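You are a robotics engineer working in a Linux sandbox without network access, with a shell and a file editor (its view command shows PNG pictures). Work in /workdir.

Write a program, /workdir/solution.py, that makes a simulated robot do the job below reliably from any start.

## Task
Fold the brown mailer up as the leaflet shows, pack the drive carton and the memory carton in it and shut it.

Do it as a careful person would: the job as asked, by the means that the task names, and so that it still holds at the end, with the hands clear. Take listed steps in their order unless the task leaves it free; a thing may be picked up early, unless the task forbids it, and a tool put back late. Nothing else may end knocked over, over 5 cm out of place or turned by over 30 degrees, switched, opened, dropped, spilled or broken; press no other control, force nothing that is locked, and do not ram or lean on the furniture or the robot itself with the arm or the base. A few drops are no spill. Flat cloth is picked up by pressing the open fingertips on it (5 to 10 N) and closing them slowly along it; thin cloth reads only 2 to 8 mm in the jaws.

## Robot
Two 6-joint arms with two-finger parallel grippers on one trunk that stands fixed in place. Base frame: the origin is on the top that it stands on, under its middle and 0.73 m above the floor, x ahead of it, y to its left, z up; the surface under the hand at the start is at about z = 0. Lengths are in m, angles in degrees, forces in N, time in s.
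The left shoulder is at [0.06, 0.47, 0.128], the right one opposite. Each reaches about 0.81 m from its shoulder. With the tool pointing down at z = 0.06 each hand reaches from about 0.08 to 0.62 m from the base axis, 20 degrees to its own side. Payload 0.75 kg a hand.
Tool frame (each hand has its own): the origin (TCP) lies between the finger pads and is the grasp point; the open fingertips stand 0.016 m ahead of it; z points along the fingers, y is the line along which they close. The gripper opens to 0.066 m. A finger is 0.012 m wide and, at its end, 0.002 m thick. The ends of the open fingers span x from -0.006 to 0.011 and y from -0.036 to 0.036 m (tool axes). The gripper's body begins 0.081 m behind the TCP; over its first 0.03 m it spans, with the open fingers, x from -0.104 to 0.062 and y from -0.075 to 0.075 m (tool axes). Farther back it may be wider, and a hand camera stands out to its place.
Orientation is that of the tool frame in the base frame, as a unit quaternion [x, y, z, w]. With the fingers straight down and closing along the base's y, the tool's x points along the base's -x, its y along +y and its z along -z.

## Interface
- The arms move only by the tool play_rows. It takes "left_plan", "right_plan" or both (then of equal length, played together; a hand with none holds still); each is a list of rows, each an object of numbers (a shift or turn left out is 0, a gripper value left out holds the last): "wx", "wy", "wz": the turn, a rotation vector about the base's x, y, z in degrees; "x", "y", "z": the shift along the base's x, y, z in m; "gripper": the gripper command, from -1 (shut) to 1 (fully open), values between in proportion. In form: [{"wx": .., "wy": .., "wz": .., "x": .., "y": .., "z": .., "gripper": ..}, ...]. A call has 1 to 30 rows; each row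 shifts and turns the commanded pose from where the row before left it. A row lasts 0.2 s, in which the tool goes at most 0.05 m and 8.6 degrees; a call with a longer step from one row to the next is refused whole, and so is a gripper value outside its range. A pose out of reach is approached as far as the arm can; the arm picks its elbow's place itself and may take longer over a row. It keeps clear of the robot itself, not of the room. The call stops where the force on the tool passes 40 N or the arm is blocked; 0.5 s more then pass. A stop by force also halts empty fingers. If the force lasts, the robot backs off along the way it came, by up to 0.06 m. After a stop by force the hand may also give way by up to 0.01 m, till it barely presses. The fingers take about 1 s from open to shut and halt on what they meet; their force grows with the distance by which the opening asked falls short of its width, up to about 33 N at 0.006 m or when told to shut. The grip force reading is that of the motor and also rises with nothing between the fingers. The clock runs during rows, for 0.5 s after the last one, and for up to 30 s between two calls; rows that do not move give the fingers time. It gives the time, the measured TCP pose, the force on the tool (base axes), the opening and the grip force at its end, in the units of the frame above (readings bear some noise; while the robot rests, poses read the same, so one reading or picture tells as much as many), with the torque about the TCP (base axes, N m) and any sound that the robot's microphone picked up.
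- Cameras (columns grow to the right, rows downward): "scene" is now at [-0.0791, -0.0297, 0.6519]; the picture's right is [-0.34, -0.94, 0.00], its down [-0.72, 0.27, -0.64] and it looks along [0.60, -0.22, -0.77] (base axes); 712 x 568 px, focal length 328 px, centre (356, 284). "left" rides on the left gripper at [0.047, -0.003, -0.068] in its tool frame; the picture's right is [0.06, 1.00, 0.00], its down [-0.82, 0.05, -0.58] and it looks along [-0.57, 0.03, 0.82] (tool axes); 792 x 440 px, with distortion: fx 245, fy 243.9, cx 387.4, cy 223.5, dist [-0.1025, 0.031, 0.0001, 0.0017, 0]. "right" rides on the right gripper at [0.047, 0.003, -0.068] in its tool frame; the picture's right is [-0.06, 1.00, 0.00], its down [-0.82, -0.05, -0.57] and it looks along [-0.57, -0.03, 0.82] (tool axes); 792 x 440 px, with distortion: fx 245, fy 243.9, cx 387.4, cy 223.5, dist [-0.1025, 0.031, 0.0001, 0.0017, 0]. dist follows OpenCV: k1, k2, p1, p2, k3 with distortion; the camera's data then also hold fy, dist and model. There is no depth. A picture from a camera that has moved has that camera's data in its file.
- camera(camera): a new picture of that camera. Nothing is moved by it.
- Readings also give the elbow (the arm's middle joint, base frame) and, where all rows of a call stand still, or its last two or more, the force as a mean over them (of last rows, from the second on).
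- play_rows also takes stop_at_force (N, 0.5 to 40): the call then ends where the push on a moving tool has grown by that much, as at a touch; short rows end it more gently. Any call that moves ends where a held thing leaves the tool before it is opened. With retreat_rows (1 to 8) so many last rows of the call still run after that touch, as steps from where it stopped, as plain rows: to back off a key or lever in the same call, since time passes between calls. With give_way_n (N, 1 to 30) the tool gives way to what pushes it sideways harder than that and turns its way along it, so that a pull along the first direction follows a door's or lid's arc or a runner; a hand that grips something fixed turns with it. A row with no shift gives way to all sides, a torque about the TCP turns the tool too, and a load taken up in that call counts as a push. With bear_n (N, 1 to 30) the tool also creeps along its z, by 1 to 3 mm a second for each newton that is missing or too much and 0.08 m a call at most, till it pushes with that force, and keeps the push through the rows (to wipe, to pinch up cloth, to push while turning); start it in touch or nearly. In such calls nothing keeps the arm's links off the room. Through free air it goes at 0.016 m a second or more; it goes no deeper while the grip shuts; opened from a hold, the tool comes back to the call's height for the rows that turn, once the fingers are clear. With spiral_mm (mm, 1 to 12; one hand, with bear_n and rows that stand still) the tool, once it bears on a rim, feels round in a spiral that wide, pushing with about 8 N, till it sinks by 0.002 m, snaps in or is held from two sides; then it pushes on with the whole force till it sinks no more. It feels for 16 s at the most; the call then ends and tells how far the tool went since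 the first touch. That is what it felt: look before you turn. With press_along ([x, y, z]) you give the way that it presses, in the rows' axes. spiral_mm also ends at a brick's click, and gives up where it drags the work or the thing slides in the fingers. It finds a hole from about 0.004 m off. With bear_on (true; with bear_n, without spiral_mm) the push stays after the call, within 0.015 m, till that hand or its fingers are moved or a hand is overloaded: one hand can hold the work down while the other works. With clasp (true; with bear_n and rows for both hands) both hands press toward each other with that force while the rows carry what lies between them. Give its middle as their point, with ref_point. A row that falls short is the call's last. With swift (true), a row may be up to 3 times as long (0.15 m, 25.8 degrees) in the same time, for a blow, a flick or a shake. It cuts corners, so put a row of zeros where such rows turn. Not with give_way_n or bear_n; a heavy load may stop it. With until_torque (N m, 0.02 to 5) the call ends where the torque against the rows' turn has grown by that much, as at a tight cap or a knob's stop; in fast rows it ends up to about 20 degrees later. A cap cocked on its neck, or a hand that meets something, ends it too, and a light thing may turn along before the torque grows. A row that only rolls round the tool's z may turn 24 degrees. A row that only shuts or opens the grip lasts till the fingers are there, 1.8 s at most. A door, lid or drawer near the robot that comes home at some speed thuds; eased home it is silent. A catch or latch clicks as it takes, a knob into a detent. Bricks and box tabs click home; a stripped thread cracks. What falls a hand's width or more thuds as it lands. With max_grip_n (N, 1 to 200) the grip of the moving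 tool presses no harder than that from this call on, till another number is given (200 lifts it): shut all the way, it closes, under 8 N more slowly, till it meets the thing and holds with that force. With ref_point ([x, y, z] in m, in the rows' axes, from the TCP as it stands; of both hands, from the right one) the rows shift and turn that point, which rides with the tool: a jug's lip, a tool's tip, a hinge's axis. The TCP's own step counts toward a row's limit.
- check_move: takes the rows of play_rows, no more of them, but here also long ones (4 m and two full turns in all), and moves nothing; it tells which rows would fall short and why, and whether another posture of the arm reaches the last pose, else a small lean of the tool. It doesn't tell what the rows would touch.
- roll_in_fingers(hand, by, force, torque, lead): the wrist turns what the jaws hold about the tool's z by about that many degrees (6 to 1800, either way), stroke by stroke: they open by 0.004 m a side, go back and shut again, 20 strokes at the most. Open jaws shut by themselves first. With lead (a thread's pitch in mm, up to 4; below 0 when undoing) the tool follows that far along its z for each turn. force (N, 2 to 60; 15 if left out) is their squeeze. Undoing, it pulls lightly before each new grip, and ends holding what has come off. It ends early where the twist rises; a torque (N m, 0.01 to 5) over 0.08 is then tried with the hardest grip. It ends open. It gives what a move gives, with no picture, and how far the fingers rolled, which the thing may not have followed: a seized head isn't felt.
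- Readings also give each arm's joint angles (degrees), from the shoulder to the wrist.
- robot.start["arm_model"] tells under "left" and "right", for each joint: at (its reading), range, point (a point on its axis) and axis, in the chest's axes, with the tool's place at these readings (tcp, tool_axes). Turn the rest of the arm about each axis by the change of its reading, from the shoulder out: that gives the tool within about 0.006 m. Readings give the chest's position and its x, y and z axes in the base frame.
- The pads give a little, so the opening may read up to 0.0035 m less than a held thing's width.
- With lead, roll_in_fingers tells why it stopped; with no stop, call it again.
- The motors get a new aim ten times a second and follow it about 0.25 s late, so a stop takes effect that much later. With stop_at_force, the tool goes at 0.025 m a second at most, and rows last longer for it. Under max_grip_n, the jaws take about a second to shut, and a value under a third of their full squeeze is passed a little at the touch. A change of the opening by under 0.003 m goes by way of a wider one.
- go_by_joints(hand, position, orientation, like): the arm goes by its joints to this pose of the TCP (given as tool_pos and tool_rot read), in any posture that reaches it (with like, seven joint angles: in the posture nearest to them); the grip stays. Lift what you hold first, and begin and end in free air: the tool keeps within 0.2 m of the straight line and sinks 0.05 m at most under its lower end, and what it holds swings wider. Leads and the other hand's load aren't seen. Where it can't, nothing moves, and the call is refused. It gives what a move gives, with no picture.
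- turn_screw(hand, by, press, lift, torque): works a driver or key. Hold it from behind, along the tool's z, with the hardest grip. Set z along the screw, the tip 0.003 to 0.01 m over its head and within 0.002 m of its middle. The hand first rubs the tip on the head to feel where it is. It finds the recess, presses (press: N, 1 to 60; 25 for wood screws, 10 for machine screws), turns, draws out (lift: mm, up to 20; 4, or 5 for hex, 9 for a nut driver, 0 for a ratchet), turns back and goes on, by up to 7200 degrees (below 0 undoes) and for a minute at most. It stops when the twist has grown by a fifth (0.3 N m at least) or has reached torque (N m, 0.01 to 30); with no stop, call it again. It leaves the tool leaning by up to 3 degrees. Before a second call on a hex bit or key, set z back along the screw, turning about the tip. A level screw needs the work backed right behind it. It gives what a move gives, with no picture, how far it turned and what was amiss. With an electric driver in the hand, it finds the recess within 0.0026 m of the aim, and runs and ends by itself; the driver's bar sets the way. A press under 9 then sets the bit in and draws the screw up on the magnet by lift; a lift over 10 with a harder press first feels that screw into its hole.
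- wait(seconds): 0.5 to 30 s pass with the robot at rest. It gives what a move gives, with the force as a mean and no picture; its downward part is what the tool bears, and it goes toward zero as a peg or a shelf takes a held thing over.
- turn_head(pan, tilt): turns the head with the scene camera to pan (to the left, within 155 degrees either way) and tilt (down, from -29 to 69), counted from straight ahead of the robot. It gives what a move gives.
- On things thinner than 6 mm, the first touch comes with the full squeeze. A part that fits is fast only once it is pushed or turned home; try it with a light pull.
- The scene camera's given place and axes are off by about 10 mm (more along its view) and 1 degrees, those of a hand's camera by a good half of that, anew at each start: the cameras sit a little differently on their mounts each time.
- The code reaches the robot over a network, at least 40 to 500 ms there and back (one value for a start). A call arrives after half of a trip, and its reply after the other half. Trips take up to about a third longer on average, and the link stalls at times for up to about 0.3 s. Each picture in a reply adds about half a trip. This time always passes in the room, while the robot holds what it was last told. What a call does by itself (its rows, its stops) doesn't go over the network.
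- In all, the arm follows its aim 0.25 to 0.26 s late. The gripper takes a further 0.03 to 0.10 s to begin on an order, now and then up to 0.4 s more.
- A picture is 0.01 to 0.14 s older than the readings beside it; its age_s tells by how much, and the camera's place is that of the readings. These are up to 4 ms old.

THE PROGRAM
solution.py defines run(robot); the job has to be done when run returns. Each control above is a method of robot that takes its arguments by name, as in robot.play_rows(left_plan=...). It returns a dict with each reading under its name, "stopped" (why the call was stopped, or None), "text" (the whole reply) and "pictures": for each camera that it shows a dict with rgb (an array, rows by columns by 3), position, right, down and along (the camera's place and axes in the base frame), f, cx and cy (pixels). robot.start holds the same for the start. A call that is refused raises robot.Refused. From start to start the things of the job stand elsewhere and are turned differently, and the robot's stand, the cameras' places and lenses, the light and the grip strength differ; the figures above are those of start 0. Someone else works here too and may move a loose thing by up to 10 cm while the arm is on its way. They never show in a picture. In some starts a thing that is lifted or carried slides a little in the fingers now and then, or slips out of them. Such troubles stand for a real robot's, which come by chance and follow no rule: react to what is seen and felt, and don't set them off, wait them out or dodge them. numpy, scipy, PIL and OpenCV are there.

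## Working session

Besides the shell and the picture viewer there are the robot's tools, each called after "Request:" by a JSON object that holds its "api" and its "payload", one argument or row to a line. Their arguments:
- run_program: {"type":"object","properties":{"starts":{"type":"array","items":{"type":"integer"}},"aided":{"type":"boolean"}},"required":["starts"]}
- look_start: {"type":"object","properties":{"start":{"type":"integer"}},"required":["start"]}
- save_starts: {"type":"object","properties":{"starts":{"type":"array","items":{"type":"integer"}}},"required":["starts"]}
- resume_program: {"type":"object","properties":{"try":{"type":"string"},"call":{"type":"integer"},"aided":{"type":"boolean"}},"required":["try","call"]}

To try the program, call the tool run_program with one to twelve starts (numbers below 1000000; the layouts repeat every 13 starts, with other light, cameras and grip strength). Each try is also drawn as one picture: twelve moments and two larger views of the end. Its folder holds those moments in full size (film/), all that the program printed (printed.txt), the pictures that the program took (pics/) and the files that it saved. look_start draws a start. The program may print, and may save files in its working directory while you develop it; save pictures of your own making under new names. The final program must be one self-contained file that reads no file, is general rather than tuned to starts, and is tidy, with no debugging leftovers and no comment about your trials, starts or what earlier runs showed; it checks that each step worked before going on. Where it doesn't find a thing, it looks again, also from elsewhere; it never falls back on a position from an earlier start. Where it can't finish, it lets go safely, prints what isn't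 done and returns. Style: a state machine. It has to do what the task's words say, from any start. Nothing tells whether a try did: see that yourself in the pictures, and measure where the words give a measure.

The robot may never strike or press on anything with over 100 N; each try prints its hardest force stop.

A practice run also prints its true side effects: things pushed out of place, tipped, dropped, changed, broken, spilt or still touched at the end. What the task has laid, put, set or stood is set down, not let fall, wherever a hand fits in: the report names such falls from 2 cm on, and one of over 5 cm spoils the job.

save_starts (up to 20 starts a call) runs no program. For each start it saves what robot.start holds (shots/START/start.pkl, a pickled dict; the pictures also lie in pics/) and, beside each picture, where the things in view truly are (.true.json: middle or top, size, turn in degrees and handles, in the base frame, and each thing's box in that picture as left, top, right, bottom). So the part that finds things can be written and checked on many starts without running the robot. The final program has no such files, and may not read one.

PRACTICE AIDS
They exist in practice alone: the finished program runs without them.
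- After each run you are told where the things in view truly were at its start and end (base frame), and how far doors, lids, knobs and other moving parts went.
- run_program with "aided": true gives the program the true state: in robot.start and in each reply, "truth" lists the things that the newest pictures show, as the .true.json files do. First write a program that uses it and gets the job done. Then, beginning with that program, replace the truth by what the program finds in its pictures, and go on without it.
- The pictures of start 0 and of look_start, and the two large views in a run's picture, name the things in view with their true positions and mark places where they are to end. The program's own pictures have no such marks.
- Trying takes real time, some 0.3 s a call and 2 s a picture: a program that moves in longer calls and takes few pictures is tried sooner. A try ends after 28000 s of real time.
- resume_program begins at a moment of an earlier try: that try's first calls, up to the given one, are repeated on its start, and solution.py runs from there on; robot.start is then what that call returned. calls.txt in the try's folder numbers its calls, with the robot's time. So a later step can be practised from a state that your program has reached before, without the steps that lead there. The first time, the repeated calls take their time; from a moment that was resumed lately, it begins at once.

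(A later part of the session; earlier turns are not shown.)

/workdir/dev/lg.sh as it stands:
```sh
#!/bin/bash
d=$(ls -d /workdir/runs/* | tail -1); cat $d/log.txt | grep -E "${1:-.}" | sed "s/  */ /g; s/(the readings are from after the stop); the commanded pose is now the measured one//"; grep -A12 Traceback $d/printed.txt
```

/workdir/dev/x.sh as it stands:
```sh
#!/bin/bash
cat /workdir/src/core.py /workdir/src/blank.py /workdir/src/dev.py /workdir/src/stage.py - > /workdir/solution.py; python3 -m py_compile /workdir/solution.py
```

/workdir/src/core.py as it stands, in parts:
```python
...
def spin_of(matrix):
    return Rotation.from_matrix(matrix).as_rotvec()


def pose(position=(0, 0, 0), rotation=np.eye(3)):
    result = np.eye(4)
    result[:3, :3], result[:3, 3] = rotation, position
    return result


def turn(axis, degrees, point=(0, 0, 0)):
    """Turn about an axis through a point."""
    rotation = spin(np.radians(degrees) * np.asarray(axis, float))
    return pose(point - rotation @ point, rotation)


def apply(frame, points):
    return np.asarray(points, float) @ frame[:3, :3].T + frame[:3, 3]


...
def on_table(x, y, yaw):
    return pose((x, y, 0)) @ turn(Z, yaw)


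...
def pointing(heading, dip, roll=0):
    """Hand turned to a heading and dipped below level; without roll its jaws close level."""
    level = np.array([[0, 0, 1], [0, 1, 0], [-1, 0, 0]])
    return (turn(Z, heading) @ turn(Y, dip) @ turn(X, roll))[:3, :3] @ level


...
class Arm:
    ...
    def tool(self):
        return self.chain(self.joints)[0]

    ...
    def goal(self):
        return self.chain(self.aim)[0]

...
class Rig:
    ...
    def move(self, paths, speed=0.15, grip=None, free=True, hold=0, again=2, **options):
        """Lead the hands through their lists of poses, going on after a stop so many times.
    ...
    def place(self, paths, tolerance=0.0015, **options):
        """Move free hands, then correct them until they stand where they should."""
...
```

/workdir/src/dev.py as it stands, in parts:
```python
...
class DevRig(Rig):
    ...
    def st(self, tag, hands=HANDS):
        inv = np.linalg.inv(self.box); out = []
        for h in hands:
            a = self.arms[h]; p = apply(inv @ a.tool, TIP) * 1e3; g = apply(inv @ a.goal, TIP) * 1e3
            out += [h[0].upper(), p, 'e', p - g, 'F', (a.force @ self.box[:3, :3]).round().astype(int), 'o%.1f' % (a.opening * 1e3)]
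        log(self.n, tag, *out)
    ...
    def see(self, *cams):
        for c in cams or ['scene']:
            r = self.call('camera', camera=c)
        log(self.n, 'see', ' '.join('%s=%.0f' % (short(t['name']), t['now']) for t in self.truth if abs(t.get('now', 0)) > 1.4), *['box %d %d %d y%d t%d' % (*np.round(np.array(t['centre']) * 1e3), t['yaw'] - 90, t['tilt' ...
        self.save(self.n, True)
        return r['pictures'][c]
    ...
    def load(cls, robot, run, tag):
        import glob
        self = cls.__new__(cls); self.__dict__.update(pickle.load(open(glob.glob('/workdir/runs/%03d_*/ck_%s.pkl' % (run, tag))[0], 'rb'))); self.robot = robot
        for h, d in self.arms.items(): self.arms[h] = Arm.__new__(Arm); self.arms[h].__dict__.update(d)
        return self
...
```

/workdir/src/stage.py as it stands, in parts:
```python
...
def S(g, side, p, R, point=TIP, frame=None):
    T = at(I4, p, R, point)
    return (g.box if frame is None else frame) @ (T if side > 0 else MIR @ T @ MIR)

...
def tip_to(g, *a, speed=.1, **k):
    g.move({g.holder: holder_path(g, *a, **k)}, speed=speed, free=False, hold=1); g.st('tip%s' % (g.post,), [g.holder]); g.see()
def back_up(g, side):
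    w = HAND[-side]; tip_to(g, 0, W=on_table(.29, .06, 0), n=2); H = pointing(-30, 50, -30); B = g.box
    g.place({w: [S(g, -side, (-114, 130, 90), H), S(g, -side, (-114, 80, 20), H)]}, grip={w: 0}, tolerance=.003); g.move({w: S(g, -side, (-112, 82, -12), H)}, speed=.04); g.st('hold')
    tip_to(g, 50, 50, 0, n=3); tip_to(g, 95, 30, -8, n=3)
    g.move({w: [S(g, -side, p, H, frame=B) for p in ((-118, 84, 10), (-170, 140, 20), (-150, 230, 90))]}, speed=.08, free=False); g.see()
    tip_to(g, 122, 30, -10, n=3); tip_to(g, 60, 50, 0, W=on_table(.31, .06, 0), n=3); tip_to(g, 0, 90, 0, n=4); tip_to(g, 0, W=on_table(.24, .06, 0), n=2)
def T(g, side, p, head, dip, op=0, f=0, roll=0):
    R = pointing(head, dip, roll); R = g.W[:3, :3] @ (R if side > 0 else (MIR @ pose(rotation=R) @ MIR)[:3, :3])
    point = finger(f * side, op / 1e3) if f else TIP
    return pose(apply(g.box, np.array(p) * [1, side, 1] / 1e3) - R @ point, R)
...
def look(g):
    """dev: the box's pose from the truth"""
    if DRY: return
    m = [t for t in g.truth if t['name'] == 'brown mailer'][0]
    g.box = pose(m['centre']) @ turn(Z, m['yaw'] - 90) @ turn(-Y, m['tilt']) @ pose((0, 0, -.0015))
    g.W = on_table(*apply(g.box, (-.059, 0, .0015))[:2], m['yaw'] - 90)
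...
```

```bash
cd /workdir && dev/lg.sh
```

```text
198 ready A [ 0. 212.6 24.7] B [ -2.7 172.5 56.6] F [5. 9. 4.]
199 see r.S=90 r.in=101 r.be=90 r.fe=90 r.top=80 l.in=3 l.top=3 l.S=55 B=91 F=83 box 349 35 63 y-2 t86
200 side A [ -4.2 137.2 52.6] B [ -6. 101.3 89.5] F [ 6. 10. 0.]
201 see r.S=90 r.in=100 r.be=90 l.in=4 r.fe=90 l.top=5 r.top=80 l.S=89 l.fe=89 l.be=90 B=91 box 345 36 61 y0 t87
202 push A [ -6.9 123.8 54.5] B [-8.7 87.6 91.2] F [ 5. 14. -0.]
203 see r.S=90 r.in=100 l.top=14 r.be=90 l.in=11 r.fe=90 r.top=80 l.S=90 l.fe=90 l.be=90 B=91 box 344 36 60 y1 t87
204 push A [ -8.9 104.7 55.9] B [-11.4 67.5 91.4] F [ 7. 12. -0.]
205 see r.S=90 r.in=100 l.top=38 l.in=12 r.be=90 r.fe=90 r.top=80 l.S=90 l.be=90 l.fe=90 B=91 box 344 36 60 y1 t87
206 over A [ -4. 105.2 48.5] B [-7.6 59.2 74.2] F [4. 7. 1.]
207 see r.S=90 r.in=100 l.top=57 l.in=11 r.be=90 r.fe=90 r.top=80 l.S=90 l.be=90 l.fe=90 box 348 35 62 y-1 t87
208 over A [ -3.5 105.5 40.7] B [-6.4 58.6 59. ] F [4. 9. 2.]
209 see r.S=90 r.in=101 l.top=74 l.in=10 r.be=90 r.fe=90 r.top=80 l.S=89 l.be=90 l.fe=89 box 350 34 62 y-2 t87
210 down A [ -9.3 106.3 27.1] B [-11.7 69.2 36.5] F [6. 9. 6.]
211 see r.S=90 r.in=101 l.top=89 l.in=26 r.be=90 r.fe=90 r.top=79 l.S=88 l.be=89 l.fe=89 B=91 box 353 34 60 y-4 t86
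215 in A [-19. 101.4 12.4] B [-19. 76.8 12.5] F [ -7. -14. -1.]
216 see r.S=90 r.in=102 l.in=76 l.top=86 l.S=89 l.be=90 r.be=90 r.fe=90 r.top=79 l.fe=89 B=91 box 353 34 61 y-4 t87
217 !! stopped in row 4 (left hand): the held thing left the tool; the commanded pose is now the measured one []
218 draw A [-21.7 96.5 24.7] B [-21.3 78.3 25. ] F [11. 17. 1.]
219 see r.S=90 r.in=101 l.in=92 l.top=77 l.S=90 l.be=91 r.be=90 r.fe=90 r.top=80 l.fe=90 B=91 box 346 34 61 y1 t88
220 draw A [-22.3 95.7 31.8] B [-22. 81.7 32.1] F [-0. -6. -5.]
221 see r.S=90 r.in=100 l.in=105 l.top=69 l.S=90 l.be=91 r.be=90 r.fe=90 r.top=80 l.fe=90 B=91 box 342 34 61 y3 t88
222 see r.S=90 r.in=100 l.in=105 l.top=69 l.S=90 l.be=91 r.be=90 r.fe=90 r.top=80 l.fe=90 B=91 box 342 34 61 y3 t88
```

```bash
cd /workdir && dev/x.sh <<'E'
def run(robot):
    g=DevRig.load(robot,60,222); side=1
    g.move({},grip={'left':0},hold=6); g.st('shut'); g.see()
    g.move({},grip={'left':.02},hold=6); g.st('open'); g.see('left','scene')
E
```

```text
(no output)
```

Request:
{"api": "resume_program", "payload": {
  "try": "runs/060_start8",
  "call": 222,
  "aided": true
}}

```text
start 8: the program ran to its end; ended at 292 s after 5 calls; force stops 0; side effects: mailer right side is still touched; mailer right inner is still touched; mailer left side is still touched; mailer left inner is still touched; picture: runs/061_start8/film.png
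truly, at the start (base frame, m): brown mailer middle [0.331, 0.002, 0.002], turned 82.0 degrees; drive carton middle [0.315, -0.391, 0.013], turned 81.0 degrees; brown mailer inside top [0.327, 0.003, 0.003], turned 82.0 degrees; memory carton middle [0.216, -0.375, 0.013], turned 81.0 degrees; order tray middle [0.266, -0.383, 0.006], turned 81.0 degrees; brown mailer right inner wall middle [0.357, 0.2, 0.002], turned to 0.0 degrees (shut 90.0, open 0.0); brown mailer left inner wall middle [0.304, -0.195, 0.002], turned to 0.0 degrees (shut 90.0, open 0.0); brown mailer left wall top middle [0.309, -0.161, 0.002], turned to 0.0 degrees (shut 90.0, open 0.0); brown mailer right wall top middle [0.353, 0.166, 0.002], turned to 0.0 degrees (shut 90.0, open 0.0); brown mailer left outer wall middle [0.313, -0.127, 0.002], turned to -0.0 degrees (shut 90.0, open 0.0); brown mailer right outer wall middle [0.348, 0.131, 0.002], turned to -0.0 degrees (shut 90.0, open 0.0); brown mailer left front ear middle [0.403, -0.13, 0.002], turned to -0.0 degrees (shut 90.0, open 0.0); brown mailer right front ear middle [0.435, 0.11, 0.002], turned to -0.0 degrees (shut 90.0, open 0.0); brown mailer right back ear middle [0.259, 0.134, 0.002], turned to 0.0 degrees (shut 90.0, open 0.0); brown mailer left back ear middle [0.226, -0.106, 0.002], turned to 0.0 degrees (shut 90.0, open 0.0)
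truly, at the end (base frame, m): brown mailer middle [0.343, 0.035, 0.061], turned 92.0 degrees; drive carton middle [0.315, -0.391, 0.013], turned 81.0 degrees; brown mailer inside top [0.341, 0.035, 0.057], turned 92.0 degrees; memory carton middle [0.216, -0.375, 0.013], turned 81.0 degrees; brown mailer left outer wall middle [0.314, -0.064, 0.061], turned to 90.1 degrees (shut 90.0, open 0.0); brown mailer left inner wall middle [0.312, -0.057, 0.061], turned to 100.6 degrees (shut 90.0, open 0.0); brown mailer right wall top middle [0.276, 0.128, 0.062], turned to 69.5 degrees (shut 90.0, open 0.0); brown mailer right inner wall middle [0.305, 0.116, 0.061], turned to 92.7 degrees (shut 90.0, open 0.0); brown mailer right outer wall middle [0.308, 0.132, 0.061], turned to 90.4 degrees (shut 90.0, open 0.0); brown mailer left back ear middle [0.315, -0.061, 0.029], turned to 89.7 degrees (shut 90.0, open 0.0); brown mailer left front ear middle [0.313, -0.061, 0.098], turned to 89.7 degrees (shut 90.0, open 0.0); brown mailer left wall top middle [0.282, -0.061, 0.062], turned to 79.8 degrees (shut 90.0, open 0.0); brown mailer right front ear middle [0.308, 0.129, 0.097], turned to 90.0 degrees (shut 90.0, open 0.0); brown mailer right lid wing middle [0.217, 0.142, 0.006], turned to 1.0 degrees (shut 90.0, open 0.0); brown mailer back wall middle [0.31, 0.034, 0.003], turned to 90.6 degrees (shut 90.0, open 0.0); brown mailer left lid wing middle [0.223, -0.078, 0.006], turned to 0.3 degrees (shut 90.0, open 0.0)
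truly, parts that move: brown mailer right inner wall turns from 90 (shut) to 0 (open) degrees: 0 at the start, 0 to 111.2 on the way, 92.7 at the end; brown mailer left inner wall turns from 90 (shut) to 0 (open) degrees: 0 at the start, 0 to 102 on the way, 100.6 at the end; brown mailer left wall top turns from 90 (shut) to 0 (open) degrees: 0 at the start, 0 to 80.7 on the way, 79.8 at the end; brown mailer right wall top turns from 90 (shut) to 0 (open) degrees: 0 at the start, 0 to 88.8 on the way, 69.5 at the end; brown mailer left outer wall turns from 90 (shut) to 0 (open) degrees: -0 at the start, -0 to 90.3 on the way, 90.1 at the end; brown mailer right outer wall turns from 90 (shut) to 0 (open) degrees: -0 at the start, -0 to 90.4 on the way, 90.4 at the end; brown mailer left front ear turns from 90 (shut) to 0 (open) degrees: -0 at the start, -0 to 89.9 on the way, 89.7 at the end; brown mailer right front ear turns from 90 (shut) to 0 (open) degrees: -0 at the start, -0 to 90.2 on the way, 90 at the end
```

```bash
cd /workdir && dev/lg.sh; python3 dev/m.py - 2 1.2 l s-1:180,130,540,420
```

```text
223 shut L [-22.3 90.2 32.9] e [-4.3 -4.6 0.9] F [ 0 -6 -5] o8.1 R [-12.4 -99.4 11.5] e [ 3.4 -6.4 -2.1] F [ 1 -4 1] o8.2
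224 see r.S=90 r.in=100 l.in=111 l.top=69 l.S=90 l.be=90 r.be=90 r.fe=90 r.top=80 l.fe=90 B=91 box 342 34 61 y3 t89
225 open L [-24.2 87.5 37.7] e [-6.2 -7.2 5.7] F [-1 -5 0] o17.8 R [-12.9 -98. 12.9] e [ 2.9 -5. -0.7] F [ 1 -3 2] o8.1
227 see r.S=90 r.in=101 l.top=68 l.in=87 l.S=88 l.be=89 r.be=90 r.fe=90 r.top=80 l.fe=89 B=91 box 342 35 61 y2 t89
(1900, 1056)
```

View /workdir/pics/a.png

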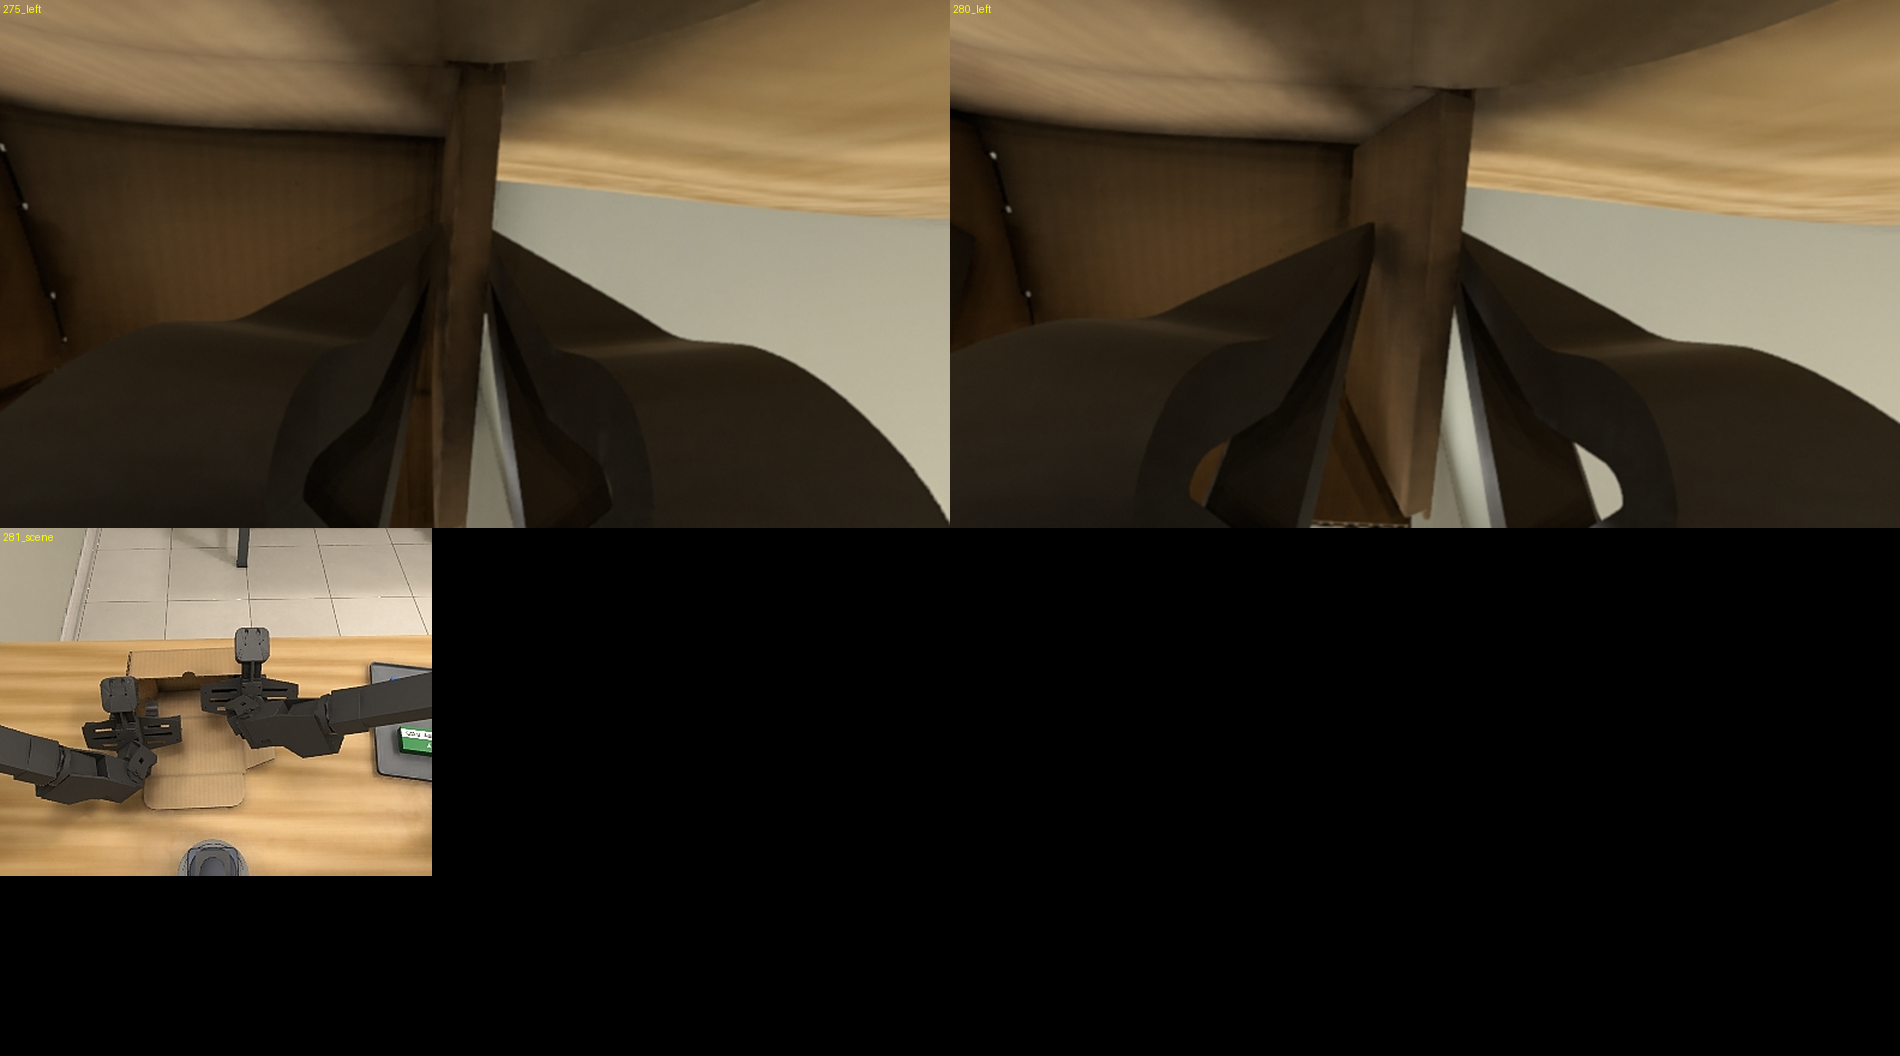

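```bash
cd /workdir && dev/x.sh <<'E'
def run(robot):
    g=DevRig.load(robot,60,222); side=1; a=g.arms['left']
    g.move({'left':a.goal},grip={'left':0},hold=6,max_grip_n=6,free=False); g.st('shut'); g.see()
    for i in range(3):
        g.move({'left':pose(-.006*g.box[:3,2])@a.goal},speed=.02,hold=2,free=False); g.st('in'); g.see()
    g.move({},grip={'left':.02},hold=6); g.st('open'); g.see()
E
```

```text
(no output)
```

Request:
{"api": "resume_program", "payload": {
  "try": "runs/060_start8",
  "call": 222,
  "aided": true
}}

```text
start 8: the program ran to its end; ended at 297 s after 10 calls; force stops 0; side effects: mailer right side is still touched; mailer right inner is still touched; mailer left side is still touched; mailer left inner is still touched; picture: runs/062_start8/film.png
truly, at the start (base frame, m): brown mailer middle [0.331, 0.002, 0.002], turned 82.0 degrees; drive carton middle [0.315, -0.391, 0.013], turned 81.0 degrees; brown mailer inside top [0.327, 0.003, 0.003], turned 82.0 degrees; memory carton middle [0.216, -0.375, 0.013], turned 81.0 degrees; order tray middle [0.266, -0.383, 0.006], turned 81.0 degrees; brown mailer right inner wall middle [0.357, 0.2, 0.002], turned to 0.0 degrees (shut 90.0, open 0.0); brown mailer left inner wall middle [0.304, -0.195, 0.002], turned to 0.0 degrees (shut 90.0, open 0.0); brown mailer left wall top middle [0.309, -0.161, 0.002], turned to 0.0 degrees (shut 90.0, open 0.0); brown mailer right wall top middle [0.353, 0.166, 0.002], turned to 0.0 degrees (shut 90.0, open 0.0); brown mailer left outer wall middle [0.313, -0.127, 0.002], turned to -0.0 degrees (shut 90.0, open 0.0); brown mailer right outer wall middle [0.348, 0.131, 0.002], turned to -0.0 degrees (shut 90.0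, open 0.0); brown mailer left front ear middle [0.403, -0.13, 0.002], turned to -0.0 degrees (shut 90.0, open 0.0); brown mailer right front ear middle [0.435, 0.11, 0.002], turned to -0.0 degrees (shut 90.0, open 0.0); brown mailer right back ear middle [0.259, 0.134, 0.002], turned to 0.0 degrees (shut 90.0, open 0.0); brown mailer left back ear middle [0.226, -0.106, 0.002], turned to 0.0 degrees (shut 90.0, open 0.0)
truly, at the end (base frame, m): brown mailer middle [0.349, 0.032, 0.061], turned 89.0 degrees; drive carton middle [0.315, -0.391, 0.013], turned 81.0 degrees; brown mailer inside top [0.348, 0.032, 0.057], turned 89.0 degrees; memory carton middle [0.216, -0.375, 0.013], turned 81.0 degrees; brown mailer left outer wall middle [0.316, -0.066, 0.061], turned to 89.7 degrees (shut 90.0, open 0.0); brown mailer left inner wall middle [0.315, -0.059, 0.061], turned to 100.6 degrees (shut 90.0, open 0.0); brown mailer right inner wall middle [0.314, 0.115, 0.061], turned to 90.7 degrees (shut 90.0, open 0.0); brown mailer right outer wall middle [0.319, 0.131, 0.061], turned to 89.1 degrees (shut 90.0, open 0.0); brown mailer right wall top middle [0.286, 0.129, 0.061], turned to 70.0 degrees (shut 90.0, open 0.0); brown mailer left back ear middle [0.318, -0.063, 0.029], turned to 89.5 degrees (shut 90.0, open 0.0); brown mailer left front ear middle [0.315, -0.062, 0.097], turned to 89.5 degrees (shut 90.0, open 0.0); brown mailer left wall top middle [0.284, -0.062, 0.061], turned to 79.8 degrees (shut 90.0, open 0.0); brown mailer right front ear middle [0.318, 0.128, 0.097], turned to 89.4 degrees (shut 90.0, open 0.0); brown mailer right lid wing middle [0.23, 0.144, 0.004], turned to 1.0 degrees (shut 90.0, open 0.0); brown mailer back wall middle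 [0.317, 0.032, 0.002], turned to 90.6 degrees (shut 90.0, open 0.0); brown mailer left lid wing middle [0.226, -0.076, 0.004], turned to 0.3 degrees (shut 90.0, open 0.0)
truly, parts that move: brown mailer right inner wall turns from 90 (shut) to 0 (open) degrees: 0 at the start, 0 to 106.1 on the way, 90.7 at the end; brown mailer left inner wall turns from 90 (shut) to 0 (open) degrees: 0 at the start, 0 to 100.6 on the way, 100.6 at the end; brown mailer left wall top turns from 90 (shut) to 0 (open) degrees: 0 at the start, 0 to 79.9 on the way, 79.8 at the end; brown mailer right wall top turns from 90 (shut) to 0 (open) degrees: 0 at the start, 0 to 71 on the way, 70 at the end; brown mailer left outer wall turns from 90 (shut) to 0 (open) degrees: -0 at the start, -0 to 90.3 on the way, 89.7 at the end; brown mailer right outer wall turns from 90 (shut) to 0 (open) degrees: -0 at the start, -0 to 90.4 on the way, 89.1 at the end; brown mailer left front ear turns from 90 (shut) to 0 (open) degrees: -0 at the start, -0 to 89.9 on the way, 89.5 at the end; brown mailer right front ear turns from 90 (shut) to 0 (open) degrees: -0 at the start, -0 to 90.2 on the way, 89.4 at the end
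```

```bash
cd /workdir && dev/lg.sh
```

```text
223 shut L [-22.4 89.2 33.3] e [-4.4 -5.5 1.3] F [ 2 -1 -5] o11.7 R [-12.8 -98.7 12.1] e [ 3. -5.7 -1.6] F [ 0 -4 1] o8.5
224 see r.S=90 r.in=100 l.in=106 l.top=69 l.S=90 l.be=90 r.be=90 r.fe=90 r.top=80 l.fe=90 B=91 box 341 35 61 y3 t89
225 in L [-22.3 87.9 30.6] e [-4.3 -6.9 4.6] F [7 4 3] o11.7 R [ -12.8 -100.1 10.7] e [ 3. -7. -3.] F [ 1 -6 -1] o8.5
226 see r.S=90 r.in=100 l.in=106 l.top=69 l.S=90 l.be=90 r.be=90 r.fe=90 r.top=80 l.fe=90 B=91 box 344 34 61 y2 t89
227 in L [-23.6 86.9 23.7] e [-5.6 -7.9 3.7] F [10 19 6] o11.9 R [ -12.6 -101.4 9.6] e [ 3.2 -8.4 -4.1] F [ 1 -5 -2] o8.4
228 see r.S=90 r.in=100 l.in=106 l.S=90 l.top=69 l.be=90 r.be=90 r.fe=90 r.top=80 l.fe=90 B=91 box 347 32 61 y1 t89
229 in L [-24.5 86.4 19. ] e [-6.5 -8.4 5.1] F [12 17 8] o12.0 R [ -12.7 -102.5 8.6] e [ 3.1 -9.5 -5. ] F [ 1 -6 -1] o8.4
230 see r.S=90 r.in=100 l.in=106 l.S=90 l.top=69 l.be=90 r.be=90 r.fe=90 r.top=80 l.fe=90 B=91 box 350 31 61 y0 t90
231 open L [-27.8 84.3 18.1] e [ -9.8 -10.5 4.1] F [ 8 11 1] o19.3 R [ -12.9 -100.9 10.3] e [ 2.9 -7.9 -3.3] F [ 1 -4 -1] o8.0
232 see r.S=90 r.in=101 l.in=94 l.S=90 l.be=90 l.top=71 r.be=90 r.fe=90 r.top=80 l.fe=90 B=91 box 349 32 61 y-1 t90
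```

```bash
cd /workdir && dev/x.sh <<'E'
def run(robot):
    g=DevRig.load(robot,60,222); side=1; a=g.arms['left']
    for f in (33,10,6,3):
        g.move({'left':a.goal},grip={'left':0},hold=6,max_grip_n=f,free=False); g.st('shut%d'%f); g.see()
    for i in range(2):
        g.move({'left':pose(-.008*g.box[:3,2])@a.goal},speed=.02,hold=2,free=False); g.st('in'); g.see()
    g.move({},grip={'left':.02},hold=6); g.st('open'); g.see()
E
```

```text
(no output)
```

Request:
{"api": "resume_program", "payload": {
  "try": "runs/060_start8",
  "call": 222,
  "aided": true
}}

```text
start 8: the program ran to its end; ended at 302 s after 14 calls; force stops 0; side effects: mailer right side is still touched; mailer left side is still touched; mailer left inner is still touched; picture: runs/063_start8/film.png
truly, at the start (base frame, m): brown mailer middle [0.331, 0.002, 0.002], turned 82.0 degrees; drive carton middle [0.315, -0.391, 0.013], turned 81.0 degrees; brown mailer inside top [0.327, 0.003, 0.003], turned 82.0 degrees; memory carton middle [0.216, -0.375, 0.013], turned 81.0 degrees; order tray middle [0.266, -0.383, 0.006], turned 81.0 degrees; brown mailer right inner wall middle [0.357, 0.2, 0.002], turned to 0.0 degrees (shut 90.0, open 0.0); brown mailer left inner wall middle [0.304, -0.195, 0.002], turned to 0.0 degrees (shut 90.0, open 0.0); brown mailer left wall top middle [0.309, -0.161, 0.002], turned to 0.0 degrees (shut 90.0, open 0.0); brown mailer right wall top middle [0.353, 0.166, 0.002], turned to 0.0 degrees (shut 90.0, open 0.0); brown mailer left outer wall middle [0.313, -0.127, 0.002], turned to -0.0 degrees (shut 90.0, open 0.0); brown mailer right outer wall middle [0.348, 0.131, 0.002], turned to -0.0 degrees (shut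 90.0, open 0.0); brown mailer left front ear middle [0.403, -0.13, 0.002], turned to -0.0 degrees (shut 90.0, open 0.0); brown mailer right front ear middle [0.435, 0.11, 0.002], turned to -0.0 degrees (shut 90.0, open 0.0); brown mailer right back ear middle [0.259, 0.134, 0.002], turned to 0.0 degrees (shut 90.0, open 0.0); brown mailer left back ear middle [0.226, -0.106, 0.002], turned to 0.0 degrees (shut 90.0, open 0.0)
truly, at the end (base frame, m): brown mailer middle [0.347, 0.032, 0.061], turned 90.0 degrees; drive carton middle [0.315, -0.391, 0.013], turned 81.0 degrees; brown mailer inside top [0.346, 0.032, 0.057], turned 90.0 degrees; memory carton middle [0.216, -0.375, 0.013], turned 81.0 degrees; brown mailer left outer wall middle [0.316, -0.066, 0.061], turned to 90.0 degrees (shut 90.0, open 0.0); brown mailer left inner wall middle [0.314, -0.059, 0.061], turned to 100.7 degrees (shut 90.0, open 0.0); brown mailer right inner wall middle [0.313, 0.123, 0.061], turned to 105.3 degrees (shut 90.0, open 0.0); brown mailer right back ear middle [0.317, 0.127, 0.028], turned to 90.0 degrees (shut 90.0, open 0.0); brown mailer right outer wall middle [0.315, 0.13, 0.061], turned to 90.4 degrees (shut 90.0, open 0.0); brown mailer right wall top middle [0.283, 0.127, 0.061], turned to 73.9 degrees (shut 90.0, open 0.0); brown mailer left back ear middle [0.317, -0.063, 0.029], turned to 89.6 degrees (shut 90.0, open 0.0); brown mailer left front ear middle [0.315, -0.063, 0.097], turned to 89.6 degrees (shut 90.0, open 0.0); brown mailer left wall top middle [0.284, -0.063, 0.061], turned to 79.7 degrees (shut 90.0, open 0.0); brown mailer right front ear middle [0.314, 0.127, 0.097], turned to 90.0 degrees (shut 90.0, open 0.0); brown mailer right lid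 wing middle [0.225, 0.142, 0.004], turned to 1.0 degrees (shut 90.0, open 0.0); brown mailer back wall middle [0.315, 0.032, 0.002], turned to 90.6 degrees (shut 90.0, open 0.0)
truly, parts that move: brown mailer right inner wall turns from 90 (shut) to 0 (open) degrees: 0 at the start, 0 to 111.3 on the way, 105.3 at the end; brown mailer left inner wall turns from 90 (shut) to 0 (open) degrees: 0 at the start, 0 to 100.7 on the way, 100.7 at the end; brown mailer left wall top turns from 90 (shut) to 0 (open) degrees: 0 at the start, 0 to 80 on the way, 79.7 at the end; brown mailer right wall top turns from 90 (shut) to 0 (open) degrees: 0 at the start, 0 to 73.9 on the way, 73.9 at the end; brown mailer left outer wall turns from 90 (shut) to 0 (open) degrees: -0 at the start, -0 to 90.3 on the way, 90 at the end; brown mailer right outer wall turns from 90 (shut) to 0 (open) degrees: -0 at the start, -0 to 90.4 on the way, 90.4 at the end; brown mailer left front ear turns from 90 (shut) to 0 (open) degrees: -0 at the start, -0 to 89.9 on the way, 89.6 at the end; brown mailer right front ear turns from 90 (shut) to 0 (open) degrees: -0 at the start, -0 to 90.2 on the way, 90 at the end
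```

```bash
cd /workdir && dev/lg.sh
```

```text
223 shut33 L [-22.6 90.1 33. ] e [-4.6 -4.7 1. ] F [ 1 -5 -4] o7.9 R [-12.7 -99.4 11.5] e [ 3.1 -6.4 -2.1] F [ 0 -5 1] o8.5
224 see r.S=90 r.in=100 l.in=111 l.top=69 l.S=90 l.be=90 r.be=90 r.fe=90 r.top=80 l.fe=90 B=91 box 342 34 61 y3 t89
225 shut10 L [-22.6 90.2 33.3] e [-4.6 -4.6 1.3] F [ 1 -5 -4] o8.5 R [-12.8 -99.3 11.7] e [ 3. -6.3 -1.9] F [ 1 -4 1] o8.5
226 see r.S=90 r.in=100 l.in=111 l.top=69 l.S=90 l.be=90 r.be=90 r.fe=90 r.top=80 l.fe=90 B=91 box 342 35 61 y3 t89
227 shut6 L [-22.5 90.2 33.5] e [-4.5 -4.5 1.5] F [ 0 -5 -4] o9.0 R [-12.7 -99. 12. ] e [ 3.1 -6. -1.6] F [ 0 -4 0] o8.5
228 see r.S=90 r.in=100 l.in=111 l.top=69 l.S=90 l.be=90 r.be=90 r.fe=90 r.top=80 l.fe=90 B=91 box 341 35 61 y3 t89
229 shut3 L [-22.5 90.5 33.6] e [-4.5 -4.3 1.6] F [ 0 -4 -3] o9.1 R [-12.9 -98.9 12.1] e [ 2.9 -5.9 -1.6] F [ 1 -3 2] o8.5
230 see r.S=90 r.in=100 l.in=111 l.top=69 l.S=90 l.be=90 r.be=90 r.fe=90 r.top=80 l.fe=90 B=91 box 341 35 61 y3 t89
231 in L [-23.1 88.6 27.9] e [-5.1 -6.1 3.9] F [ 9 19 4] o9.5 R [ -12.7 -100.6 10.2] e [ 3.1 -7.6 -3.4] F [-1 -5 -1] o8.5
232 see r.S=90 r.in=101 l.in=108 l.top=71 l.S=90 l.be=90 r.be=90 r.fe=90 r.top=80 l.fe=90 B=91 box 345 33 61 y2 t89
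233 in L [-26.7 87.5 19.8] e [-8.7 -7.3 3.8] F [ 9 19 5] o10.1 R [ -12.7 -102. 8.9] e [ 3.1 -9. -4.7] F [ 1 -5 -1] o8.4
234 see r.S=90 r.in=101 l.in=106 l.S=90 l.be=90 l.top=73 r.be=90 r.fe=90 r.top=80 l.fe=90 B=91 box 348 31 61 y1 t90
235 open L [-27.9 83.4 19.8] e [ -9.9 -11.4 3.8] F [6 8 2] o21.1 R [ -13. -100.8 10.7] e [ 2.8 -7.7 -2.9] F [ 1 -4 -1] o8.1
236 see r.S=90 r.in=101 l.in=105 l.be=90 l.S=90 l.top=74 r.be=90 r.fe=90 r.top=80 l.fe=90 B=91 box 347 32 61 y0 t90
```

```bash
cd /workdir && dev/x.sh <<'E'
def run(robot):
    g=DevRig.load(robot,60,222); side=1; a=g.arms['left']; look(g)
    for f in (33,10):
        g.move({'left':a.goal},grip={'left':0},hold=5,max_grip_n=f,free=False); g.st('shut%d'%f); g.see()
    T0=a.tool
    for i in (5,10,15,20):
        g.move({'left':turn(side*g.box[:3,0],i,apply(g.box,(0,side*.094,.045)))@T0},speed=.03,hold=2,free=False); g.st('lean %.1f'%np.degrees(spin_of(a.tool[:3,:3]@T0[:3,:3].T)@g.box[:3,0])); g.see()
    g.move({'left':T0},grip={'left':.02},hold=6,free=False); g.st('open'); g.see()
E
```

```text
(no output)
```

Request:
{"api": "resume_program", "payload": {
  "try": "runs/060_start8",
  "call": 222,
  "aided": true
}}

```text
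start 8: the program ran to its end; ended at 302 s after 14 calls; force stops 0; side effects: mailer right side is still touched; mailer left side is still touched; mailer left inner is still touched; picture: runs/064_start8/film.png
truly, at the start (base frame, m): brown mailer middle [0.331, 0.002, 0.002], turned 82.0 degrees; drive carton middle [0.315, -0.391, 0.013], turned 81.0 degrees; brown mailer inside top [0.327, 0.003, 0.003], turned 82.0 degrees; memory carton middle [0.216, -0.375, 0.013], turned 81.0 degrees; order tray middle [0.266, -0.383, 0.006], turned 81.0 degrees; brown mailer right inner wall middle [0.357, 0.2, 0.002], turned to 0.0 degrees (shut 90.0, open 0.0); brown mailer left inner wall middle [0.304, -0.195, 0.002], turned to 0.0 degrees (shut 90.0, open 0.0); brown mailer left wall top middle [0.309, -0.161, 0.002], turned to 0.0 degrees (shut 90.0, open 0.0); brown mailer right wall top middle [0.353, 0.166, 0.002], turned to 0.0 degrees (shut 90.0, open 0.0); brown mailer left outer wall middle [0.313, -0.127, 0.002], turned to -0.0 degrees (shut 90.0, open 0.0); brown mailer right outer wall middle [0.348, 0.131, 0.002], turned to -0.0 degrees (shut 90.0, open 0.0); brown mailer left front ear middle [0.403, -0.13, 0.002], turned to -0.0 degrees (shut 90.0, open 0.0); brown mailer right front ear middle [0.435, 0.11, 0.002], turned to -0.0 degrees (shut 90.0, open 0.0); brown mailer right back ear middle [0.259, 0.134, 0.002], turned to 0.0 degrees (shut 90.0, open 0.0); brown mailer left back ear middle [0.226, -0.106, 0.002], turned to 0.0 degrees (shut 90.0, open 0.0)
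truly, at the end (base frame, m): brown mailer middle [0.342, 0.034, 0.061], turned 92.0 degrees; drive carton middle [0.315, -0.391, 0.013], turned 81.0 degrees; brown mailer inside top [0.34, 0.033, 0.057], turned 92.0 degrees; memory carton middle [0.216, -0.375, 0.013], turned 81.0 degrees; brown mailer left outer wall middle [0.315, -0.066, 0.061], turned to 90.3 degrees (shut 90.0, open 0.0); brown mailer left inner wall middle [0.313, -0.059, 0.061], turned to 100.6 degrees (shut 90.0, open 0.0); brown mailer right wall top middle [0.274, 0.125, 0.06], turned to 76.2 degrees (shut 90.0, open 0.0); brown mailer right back ear middle [0.308, 0.127, 0.028], turned to 90.0 degrees (shut 90.0, open 0.0); brown mailer right inner wall middle [0.304, 0.123, 0.061], turned to 102.9 degrees (shut 90.0, open 0.0); brown mailer right outer wall middle [0.306, 0.13, 0.061], turned to 90.4 degrees (shut 90.0, open 0.0); brown mailer left back ear middle [0.316, -0.063, 0.028], turned to 89.8 degrees (shut 90.0, open 0.0); brown mailer left front ear middle [0.313, -0.063, 0.097], turned to 89.9 degrees (shut 90.0, open 0.0); brown mailer left wall top middle [0.282, -0.064, 0.06], turned to 79.8 degrees (shut 90.0, open 0.0); brown mailer right front ear middle [0.305, 0.127, 0.097], turned to 90.0 degrees (shut 90.0, open 0.0); brown mailer right lid wing middle [0.216, 0.139, 0.003], turned to 1.0 degrees (shut 90.0, open 0.0); brown mailer back wall middle [0.311, 0.032, 0.002], turned to 90.6 degrees (shut 90.0, open 0.0)
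truly, parts that move: brown mailer right inner wall turns from 90 (shut) to 0 (open) degrees: 0 at the start, 0 to 111.4 on the way, 102.9 at the end; brown mailer left inner wall turns from 90 (shut) to 0 (open) degrees: 0 at the start, 0 to 100.6 on the way, 100.6 at the end; brown mailer left wall top turns from 90 (shut) to 0 (open) degrees: 0 at the start, 0 to 80.2 on the way, 79.8 at the end; brown mailer right wall top turns from 90 (shut) to 0 (open) degrees: 0 at the start, 0 to 77.2 on the way, 76.2 at the end; brown mailer left outer wall turns from 90 (shut) to 0 (open) degrees: -0 at the start, -0 to 90.4 on the way, 90.3 at the end; brown mailer right outer wall turns from 90 (shut) to 0 (open) degrees: -0 at the start, -0 to 90.4 on the way, 90.4 at the end; brown mailer left front ear turns from 90 (shut) to 0 (open) degrees: -0 at the start, -0 to 90 on the way, 89.9 at the end; brown mailer right front ear turns from 90 (shut) to 0 (open) degrees: -0 at the start, -0 to 90.2 on the way, 90 at the end
```

```bash
cd /workdir && dev/lg.sh
```

```text
223 shut33 L [-20.7 93.7 40.1] e [-4.6 -4.7 1. ] F [ 0 -5 -4] o7.9 R [-11.6 -95.3 15. ] e [ 2.9 -6.3 -2.3] F [ 0 -5 1] o8.5
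224 see r.S=90 r.in=100 l.in=111 l.top=69 l.S=90 l.be=90 r.be=90 r.fe=90 r.top=80 l.fe=90 B=91 box 342 34 61 y3 t89
225 shut10 L [-20.7 93.8 40.4] e [-4.6 -4.6 1.3] F [ 1 -5 -4] o8.5 R [-11.6 -95.2 15.2] e [ 2.9 -6.2 -2.1] F [ 1 -4 1] o8.5
226 see r.S=90 r.in=100 l.in=111 l.top=69 l.S=90 l.be=90 r.be=90 r.fe=90 r.top=80 l.fe=90 B=91 box 342 35 61 y3 t89
227 lean 4.8 L [-22.8 91.4 40.3] e [-2.1 -2.8 -0.1] F [14 22 0] o9.6 R [-11.7 -97.5 13.1] e [ 2.8 -8.5 -4.3] F [ 1 -6 0] o8.7
228 see r.S=90 r.in=100 l.in=110 l.top=70 l.S=90 l.be=90 r.be=90 r.fe=90 r.top=80 l.fe=90 B=91 box 342 33 61 y4 t90
229 lean 9.4 L [-23.5 91.6 40. ] e [-2.8 -3.1 -0.4] F [14 19 1] o10.6 R [-12. -97.9 13. ] e [ 2.5 -8.9 -4.4] F [ 1 -7 -1] o8.7
230 see r.S=90 r.in=100 l.in=106 l.top=74 l.S=90 l.be=90 r.be=90 r.fe=90 r.top=80 l.fe=90 B=91 box 342 32 61 y4 t90
231 lean 14.4 L [-23.7 91.7 40.4] e [-3. -3.4 -0.2] F [12 24 1] o13.1 R [-11.9 -98.9 12.1] e [ 2.6 -9.9 -5.2] F [ 2 -7 -1] o8.9
232 see r.S=90 r.in=100 l.in=103 l.S=90 l.top=77 l.be=90 r.be=90 r.fe=90 r.top=80 l.fe=90 B=91 box 343 31 61 y4 t90
233 lean 19.0 L [-24.3 92.5 40.4] e [-3.5 -2.9 -0.2] F [12 21 1] o15.5 R [-12. -99.1 12. ] e [ 2.5 -10.1 -5.3] F [ 1 -8 -2] o8.9
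234 see r.S=90 r.in=100 l.in=103 l.S=90 l.top=77 l.be=90 r.be=90 r.fe=90 r.top=80 l.fe=90 B=91 box 343 31 61 y4 t90
235 open L [-32.7 87.8 45.1] e [-12. -6. 4.7] F [-8 -9 0] o20.2 R [-12.2 -95.9 15.4] e [ 2.3 -6.9 -2. ] F [ 0 -4 1] o8.3
236 see r.S=90 r.in=101 l.top=76 l.be=90 l.in=103 l.S=90 r.be=90 r.fe=90 r.top=80 l.fe=90 B=91 box 342 34 61 y2 t90
```

```bash
cd /workdir
dev/x.sh <<'E'
def run(robot):
    g=DevRig.load(robot,64,236); side=1; a=g.arms['left']; look(g)
    g.move({'left':a.goal@pose((0,0,-.06))},speed=.08,max_grip_n=200); g.move({'left':T(g,1,(60,230,100),-50,55)},grip={'left':0})
    g.held=np.linalg.inv(g.box)@g.arms['right'].tool; g.post=(90,90,0)
    tip_to(g,0,lift=-3,W=on_table(.21,.0,0)); look(g)
    R=pointing(-90,80)
    for x in (30,-25):
        g.place({'left':[S(g,1,(x,93,110),R),S(g,1,(x,93,76),R)]})
        g.move({'left':S(g,1,(x,93,50),R)},speed=.03,hold=2); g.st('press'); g.see()
        g.move({'left':S(g,1,(x,93,100),R)},speed=.06,free=False); g.see()
    g.move({'left':S(g,1,(60,220,200),R)},grip={'right':.02}); g.move({'right':g.arms['right'].goal@pose((0,0,-.07))},speed=.06); g.see()
E
python3 dev/dry.py; python3 -c "
import pickle,numpy as np
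s=pickle.load(open('shots/8/start.pkl','rb'));print(s['arm_model']['left']['range'])"
```

```text
237 WARN left body low 12

[[-175.0, 175.0], [-104.0, 70.0], [0.0, 0.0], [2.0, 178.0], [-175.0, 175.0], [-105.0, 126.0], [-175.0, 175.0]]
```

Request:
{"api": "resume_program", "payload": {
  "try": "runs/064_start8",
  "call": 236,
  "aided": true
}}

```text
start 8: the program ran to its end; ended at 338 s after 27 calls; force stops 5, the hardest at 44 N; side effects: none; picture: runs/065_start8/film.png
truly, at the start (base frame, m): brown mailer middle [0.331, 0.002, 0.002], turned 82.0 degrees; drive carton middle [0.315, -0.391, 0.013], turned 81.0 degrees; brown mailer inside top [0.327, 0.003, 0.003], turned 82.0 degrees; memory carton middle [0.216, -0.375, 0.013], turned 81.0 degrees; order tray middle [0.266, -0.383, 0.006], turned 81.0 degrees; brown mailer right inner wall middle [0.357, 0.2, 0.002], turned to 0.0 degrees (shut 90.0, open 0.0); brown mailer left inner wall middle [0.304, -0.195, 0.002], turned to 0.0 degrees (shut 90.0, open 0.0); brown mailer left wall top middle [0.309, -0.161, 0.002], turned to 0.0 degrees (shut 90.0, open 0.0); brown mailer right wall top middle [0.353, 0.166, 0.002], turned to 0.0 degrees (shut 90.0, open 0.0); brown mailer left outer wall middle [0.313, -0.127, 0.002], turned to -0.0 degrees (shut 90.0, open 0.0); brown mailer right outer wall middle [0.348, 0.131, 0.002], turned to -0.0 degrees (shut 90.0, open 0.0); brown mailer left front ear middle [0.403, -0.13, 0.002], turned to -0.0 degrees (shut 90.0, open 0.0); brown mailer right front ear middle [0.435, 0.11, 0.002], turned to -0.0 degrees (shut 90.0, open 0.0); brown mailer right back ear middle [0.259, 0.134, 0.002], turned to 0.0 degrees (shut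 90.0, open 0.0); brown mailer left back ear middle [0.226, -0.106, 0.002], turned to 0.0 degrees (shut 90.0, open 0.0)
truly, at the end (base frame, m): brown mailer middle [0.278, 0.001, 0.002], turned 89.0 degrees; drive carton middle [0.315, -0.391, 0.013], turned 81.0 degrees; brown mailer inside top [0.274, 0.001, 0.003], turned 89.0 degrees; memory carton middle [0.216, -0.375, 0.013], turned 81.0 degrees; brown mailer left wall top middle [0.276, -0.094, 0.065], turned to 79.1 degrees (shut 90.0, open 0.0); brown mailer left front ear middle [0.312, -0.095, 0.034], turned to 89.6 degrees (shut 90.0, open 0.0); brown mailer left inner wall middle [0.276, -0.09, 0.035], turned to 100.1 degrees (shut 90.0, open 0.0); brown mailer left outer wall middle [0.276, -0.098, 0.033], turned to 90.0 degrees (shut 90.0, open 0.0); brown mailer left back ear middle [0.24, -0.094, 0.034], turned to 89.6 degrees (shut 90.0, open 0.0); brown mailer front wall middle [0.34, 0.0, 0.033], turned to 83.5 degrees (shut 90.0, open 0.0); brown mailer left lid wing middle [0.203, -0.109, 0.122], turned to 0.3 degrees (shut 90.0, open 0.0); brown mailer back wall middle [0.215, 0.002, 0.033], turned to 83.5 degrees (shut 90.0, open 0.0); brown mailer lid middle [0.204, 0.002, 0.121], turned to -0.6 degrees (shut 90.0, open 0.0); brown mailer right wall top middle [0.279, 0.096, 0.065], turned to 80.0 degrees (shut 90.0, open 0.0); brown mailer right inner wall middle [0.279, 0.092, 0.035], turned to 99.2 degrees (shut 90.0, open 0.0); brown mailer right front ear middle [0.315, 0.095, 0.034], turned to 89.5 degrees (shut 90.0, open 0.0)
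truly, parts that move: brown mailer right inner wall turns from 90 (shut) to 0 (open) degrees: 0 at the start, 0 to 111.4 on the way, 99.2 at the end; brown mailer left inner wall turns from 90 (shut) to 0 (open) degrees: 0 at the start, 0 to 101.1 on the way, 100.1 at the end; brown mailer left wall top turns from 90 (shut) to 0 (open) degrees: 0 at the start, 0 to 80.2 on the way, 79.1 at the end; brown mailer right wall top turns from 90 (shut) to 0 (open) degrees: 0 at the start, 0 to 80.2 on the way, 80 at the end; brown mailer left outer wall turns from 90 (shut) to 0 (open) degrees: -0 at the start, -0 to 90.4 on the way, 90 at the end; brown mailer right outer wall turns from 90 (shut) to 0 (open) degrees: -0 at the start, -0 to 90.5 on the way, 89.6 at the end; brown mailer left front ear turns from 90 (shut) to 0 (open) degrees: -0 at the start, -0 to 90 on the way, 89.6 at the end; brown mailer right front ear turns from 90 (shut) to 0 (open) degrees: -0 at the start, -0 to 90.9 on the way, 89.5 at the end
```

```bash
cd /workdir && dev/lg.sh; python3 dev/m.py - 3 1.5 s-6~:180,60,560,420
```

```text
239 tip(0, 90, -3) R [ -8.3 -91.8 27.7] e [ 3.4 2.6 12. ] F [-15 -16 0] o8.1
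240 see r.S=90 r.in=101 r.be=90 r.fe=90 r.top=79 B=91 F=84 l.top=76 l.in=103 box 276 3 7 y-2 t3
244 !! ['heard: click, click']
244 press L [30.7 92.2 61.8] e [ 0.7 -0.8 11.8] F [ 2 1 19] o0.0 R [-10.1 -94.9 19.5] e [ 4.9 3. 11.4] F [ -8 -10 0] o8.1
245 see r.S=90 r.in=101 l.top=80 r.be=90 r.fe=90 r.top=79 l.fe=91 l.in=99 l.S=90 l.be=90 F=84 box 277 3 6 y-3 t3
247 see r.S=90 r.in=101 r.be=90 r.fe=90 r.top=79 l.top=80 l.fe=90 l.in=99 l.S=90 l.be=90 B=90 box 277 3 6 y-3 t3
251 !! stopped in row 1 (left hand): the force on the tool passed its limit at 41 N  []
252 !! stopped in row 1 (left hand): the force on the tool passed its limit at 44 N  []
254 !! stopped in row 1 (left hand): the force on the tool passed its limit at 40 N  []
255 !! stopped in row 1 (left hand): the force on the tool passed its limit at 42 N  []
256 !! stopped in row 1 (left hand): the force on the tool passed its limit at 40 N  []
257 press L [-30.7 78.1 83.2] e [ -5.7 -14.9 33.2] F [-3 -1 38] o0.0 R [ -5.5 -98.7 16.3] e [ 9.5 -0.8 8.3] F [-1 -5 -3] o8.3
258 see r.S=90 r.in=101 r.fe=90 r.be=90 r.top=79 l.top=80 l.be=90 l.in=99 l.S=90 l.fe=90 Lid=-8 box 279 0 7 y0 t4
260 see r.S=90 r.in=101 r.fe=90 r.be=90 r.top=79 l.top=80 l.be=90 l.in=99 l.S=90 l.fe=90 Lid=-2 box 278 1 7 y-1 t4
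263 see r.top=79 r.fe=90 r.in=100 r.S=90 r.be=90 F=84 B=84 l.top=80 l.in=99 l.fe=90 box 278 1 2 y-1 t0
(1710, 1080)
```

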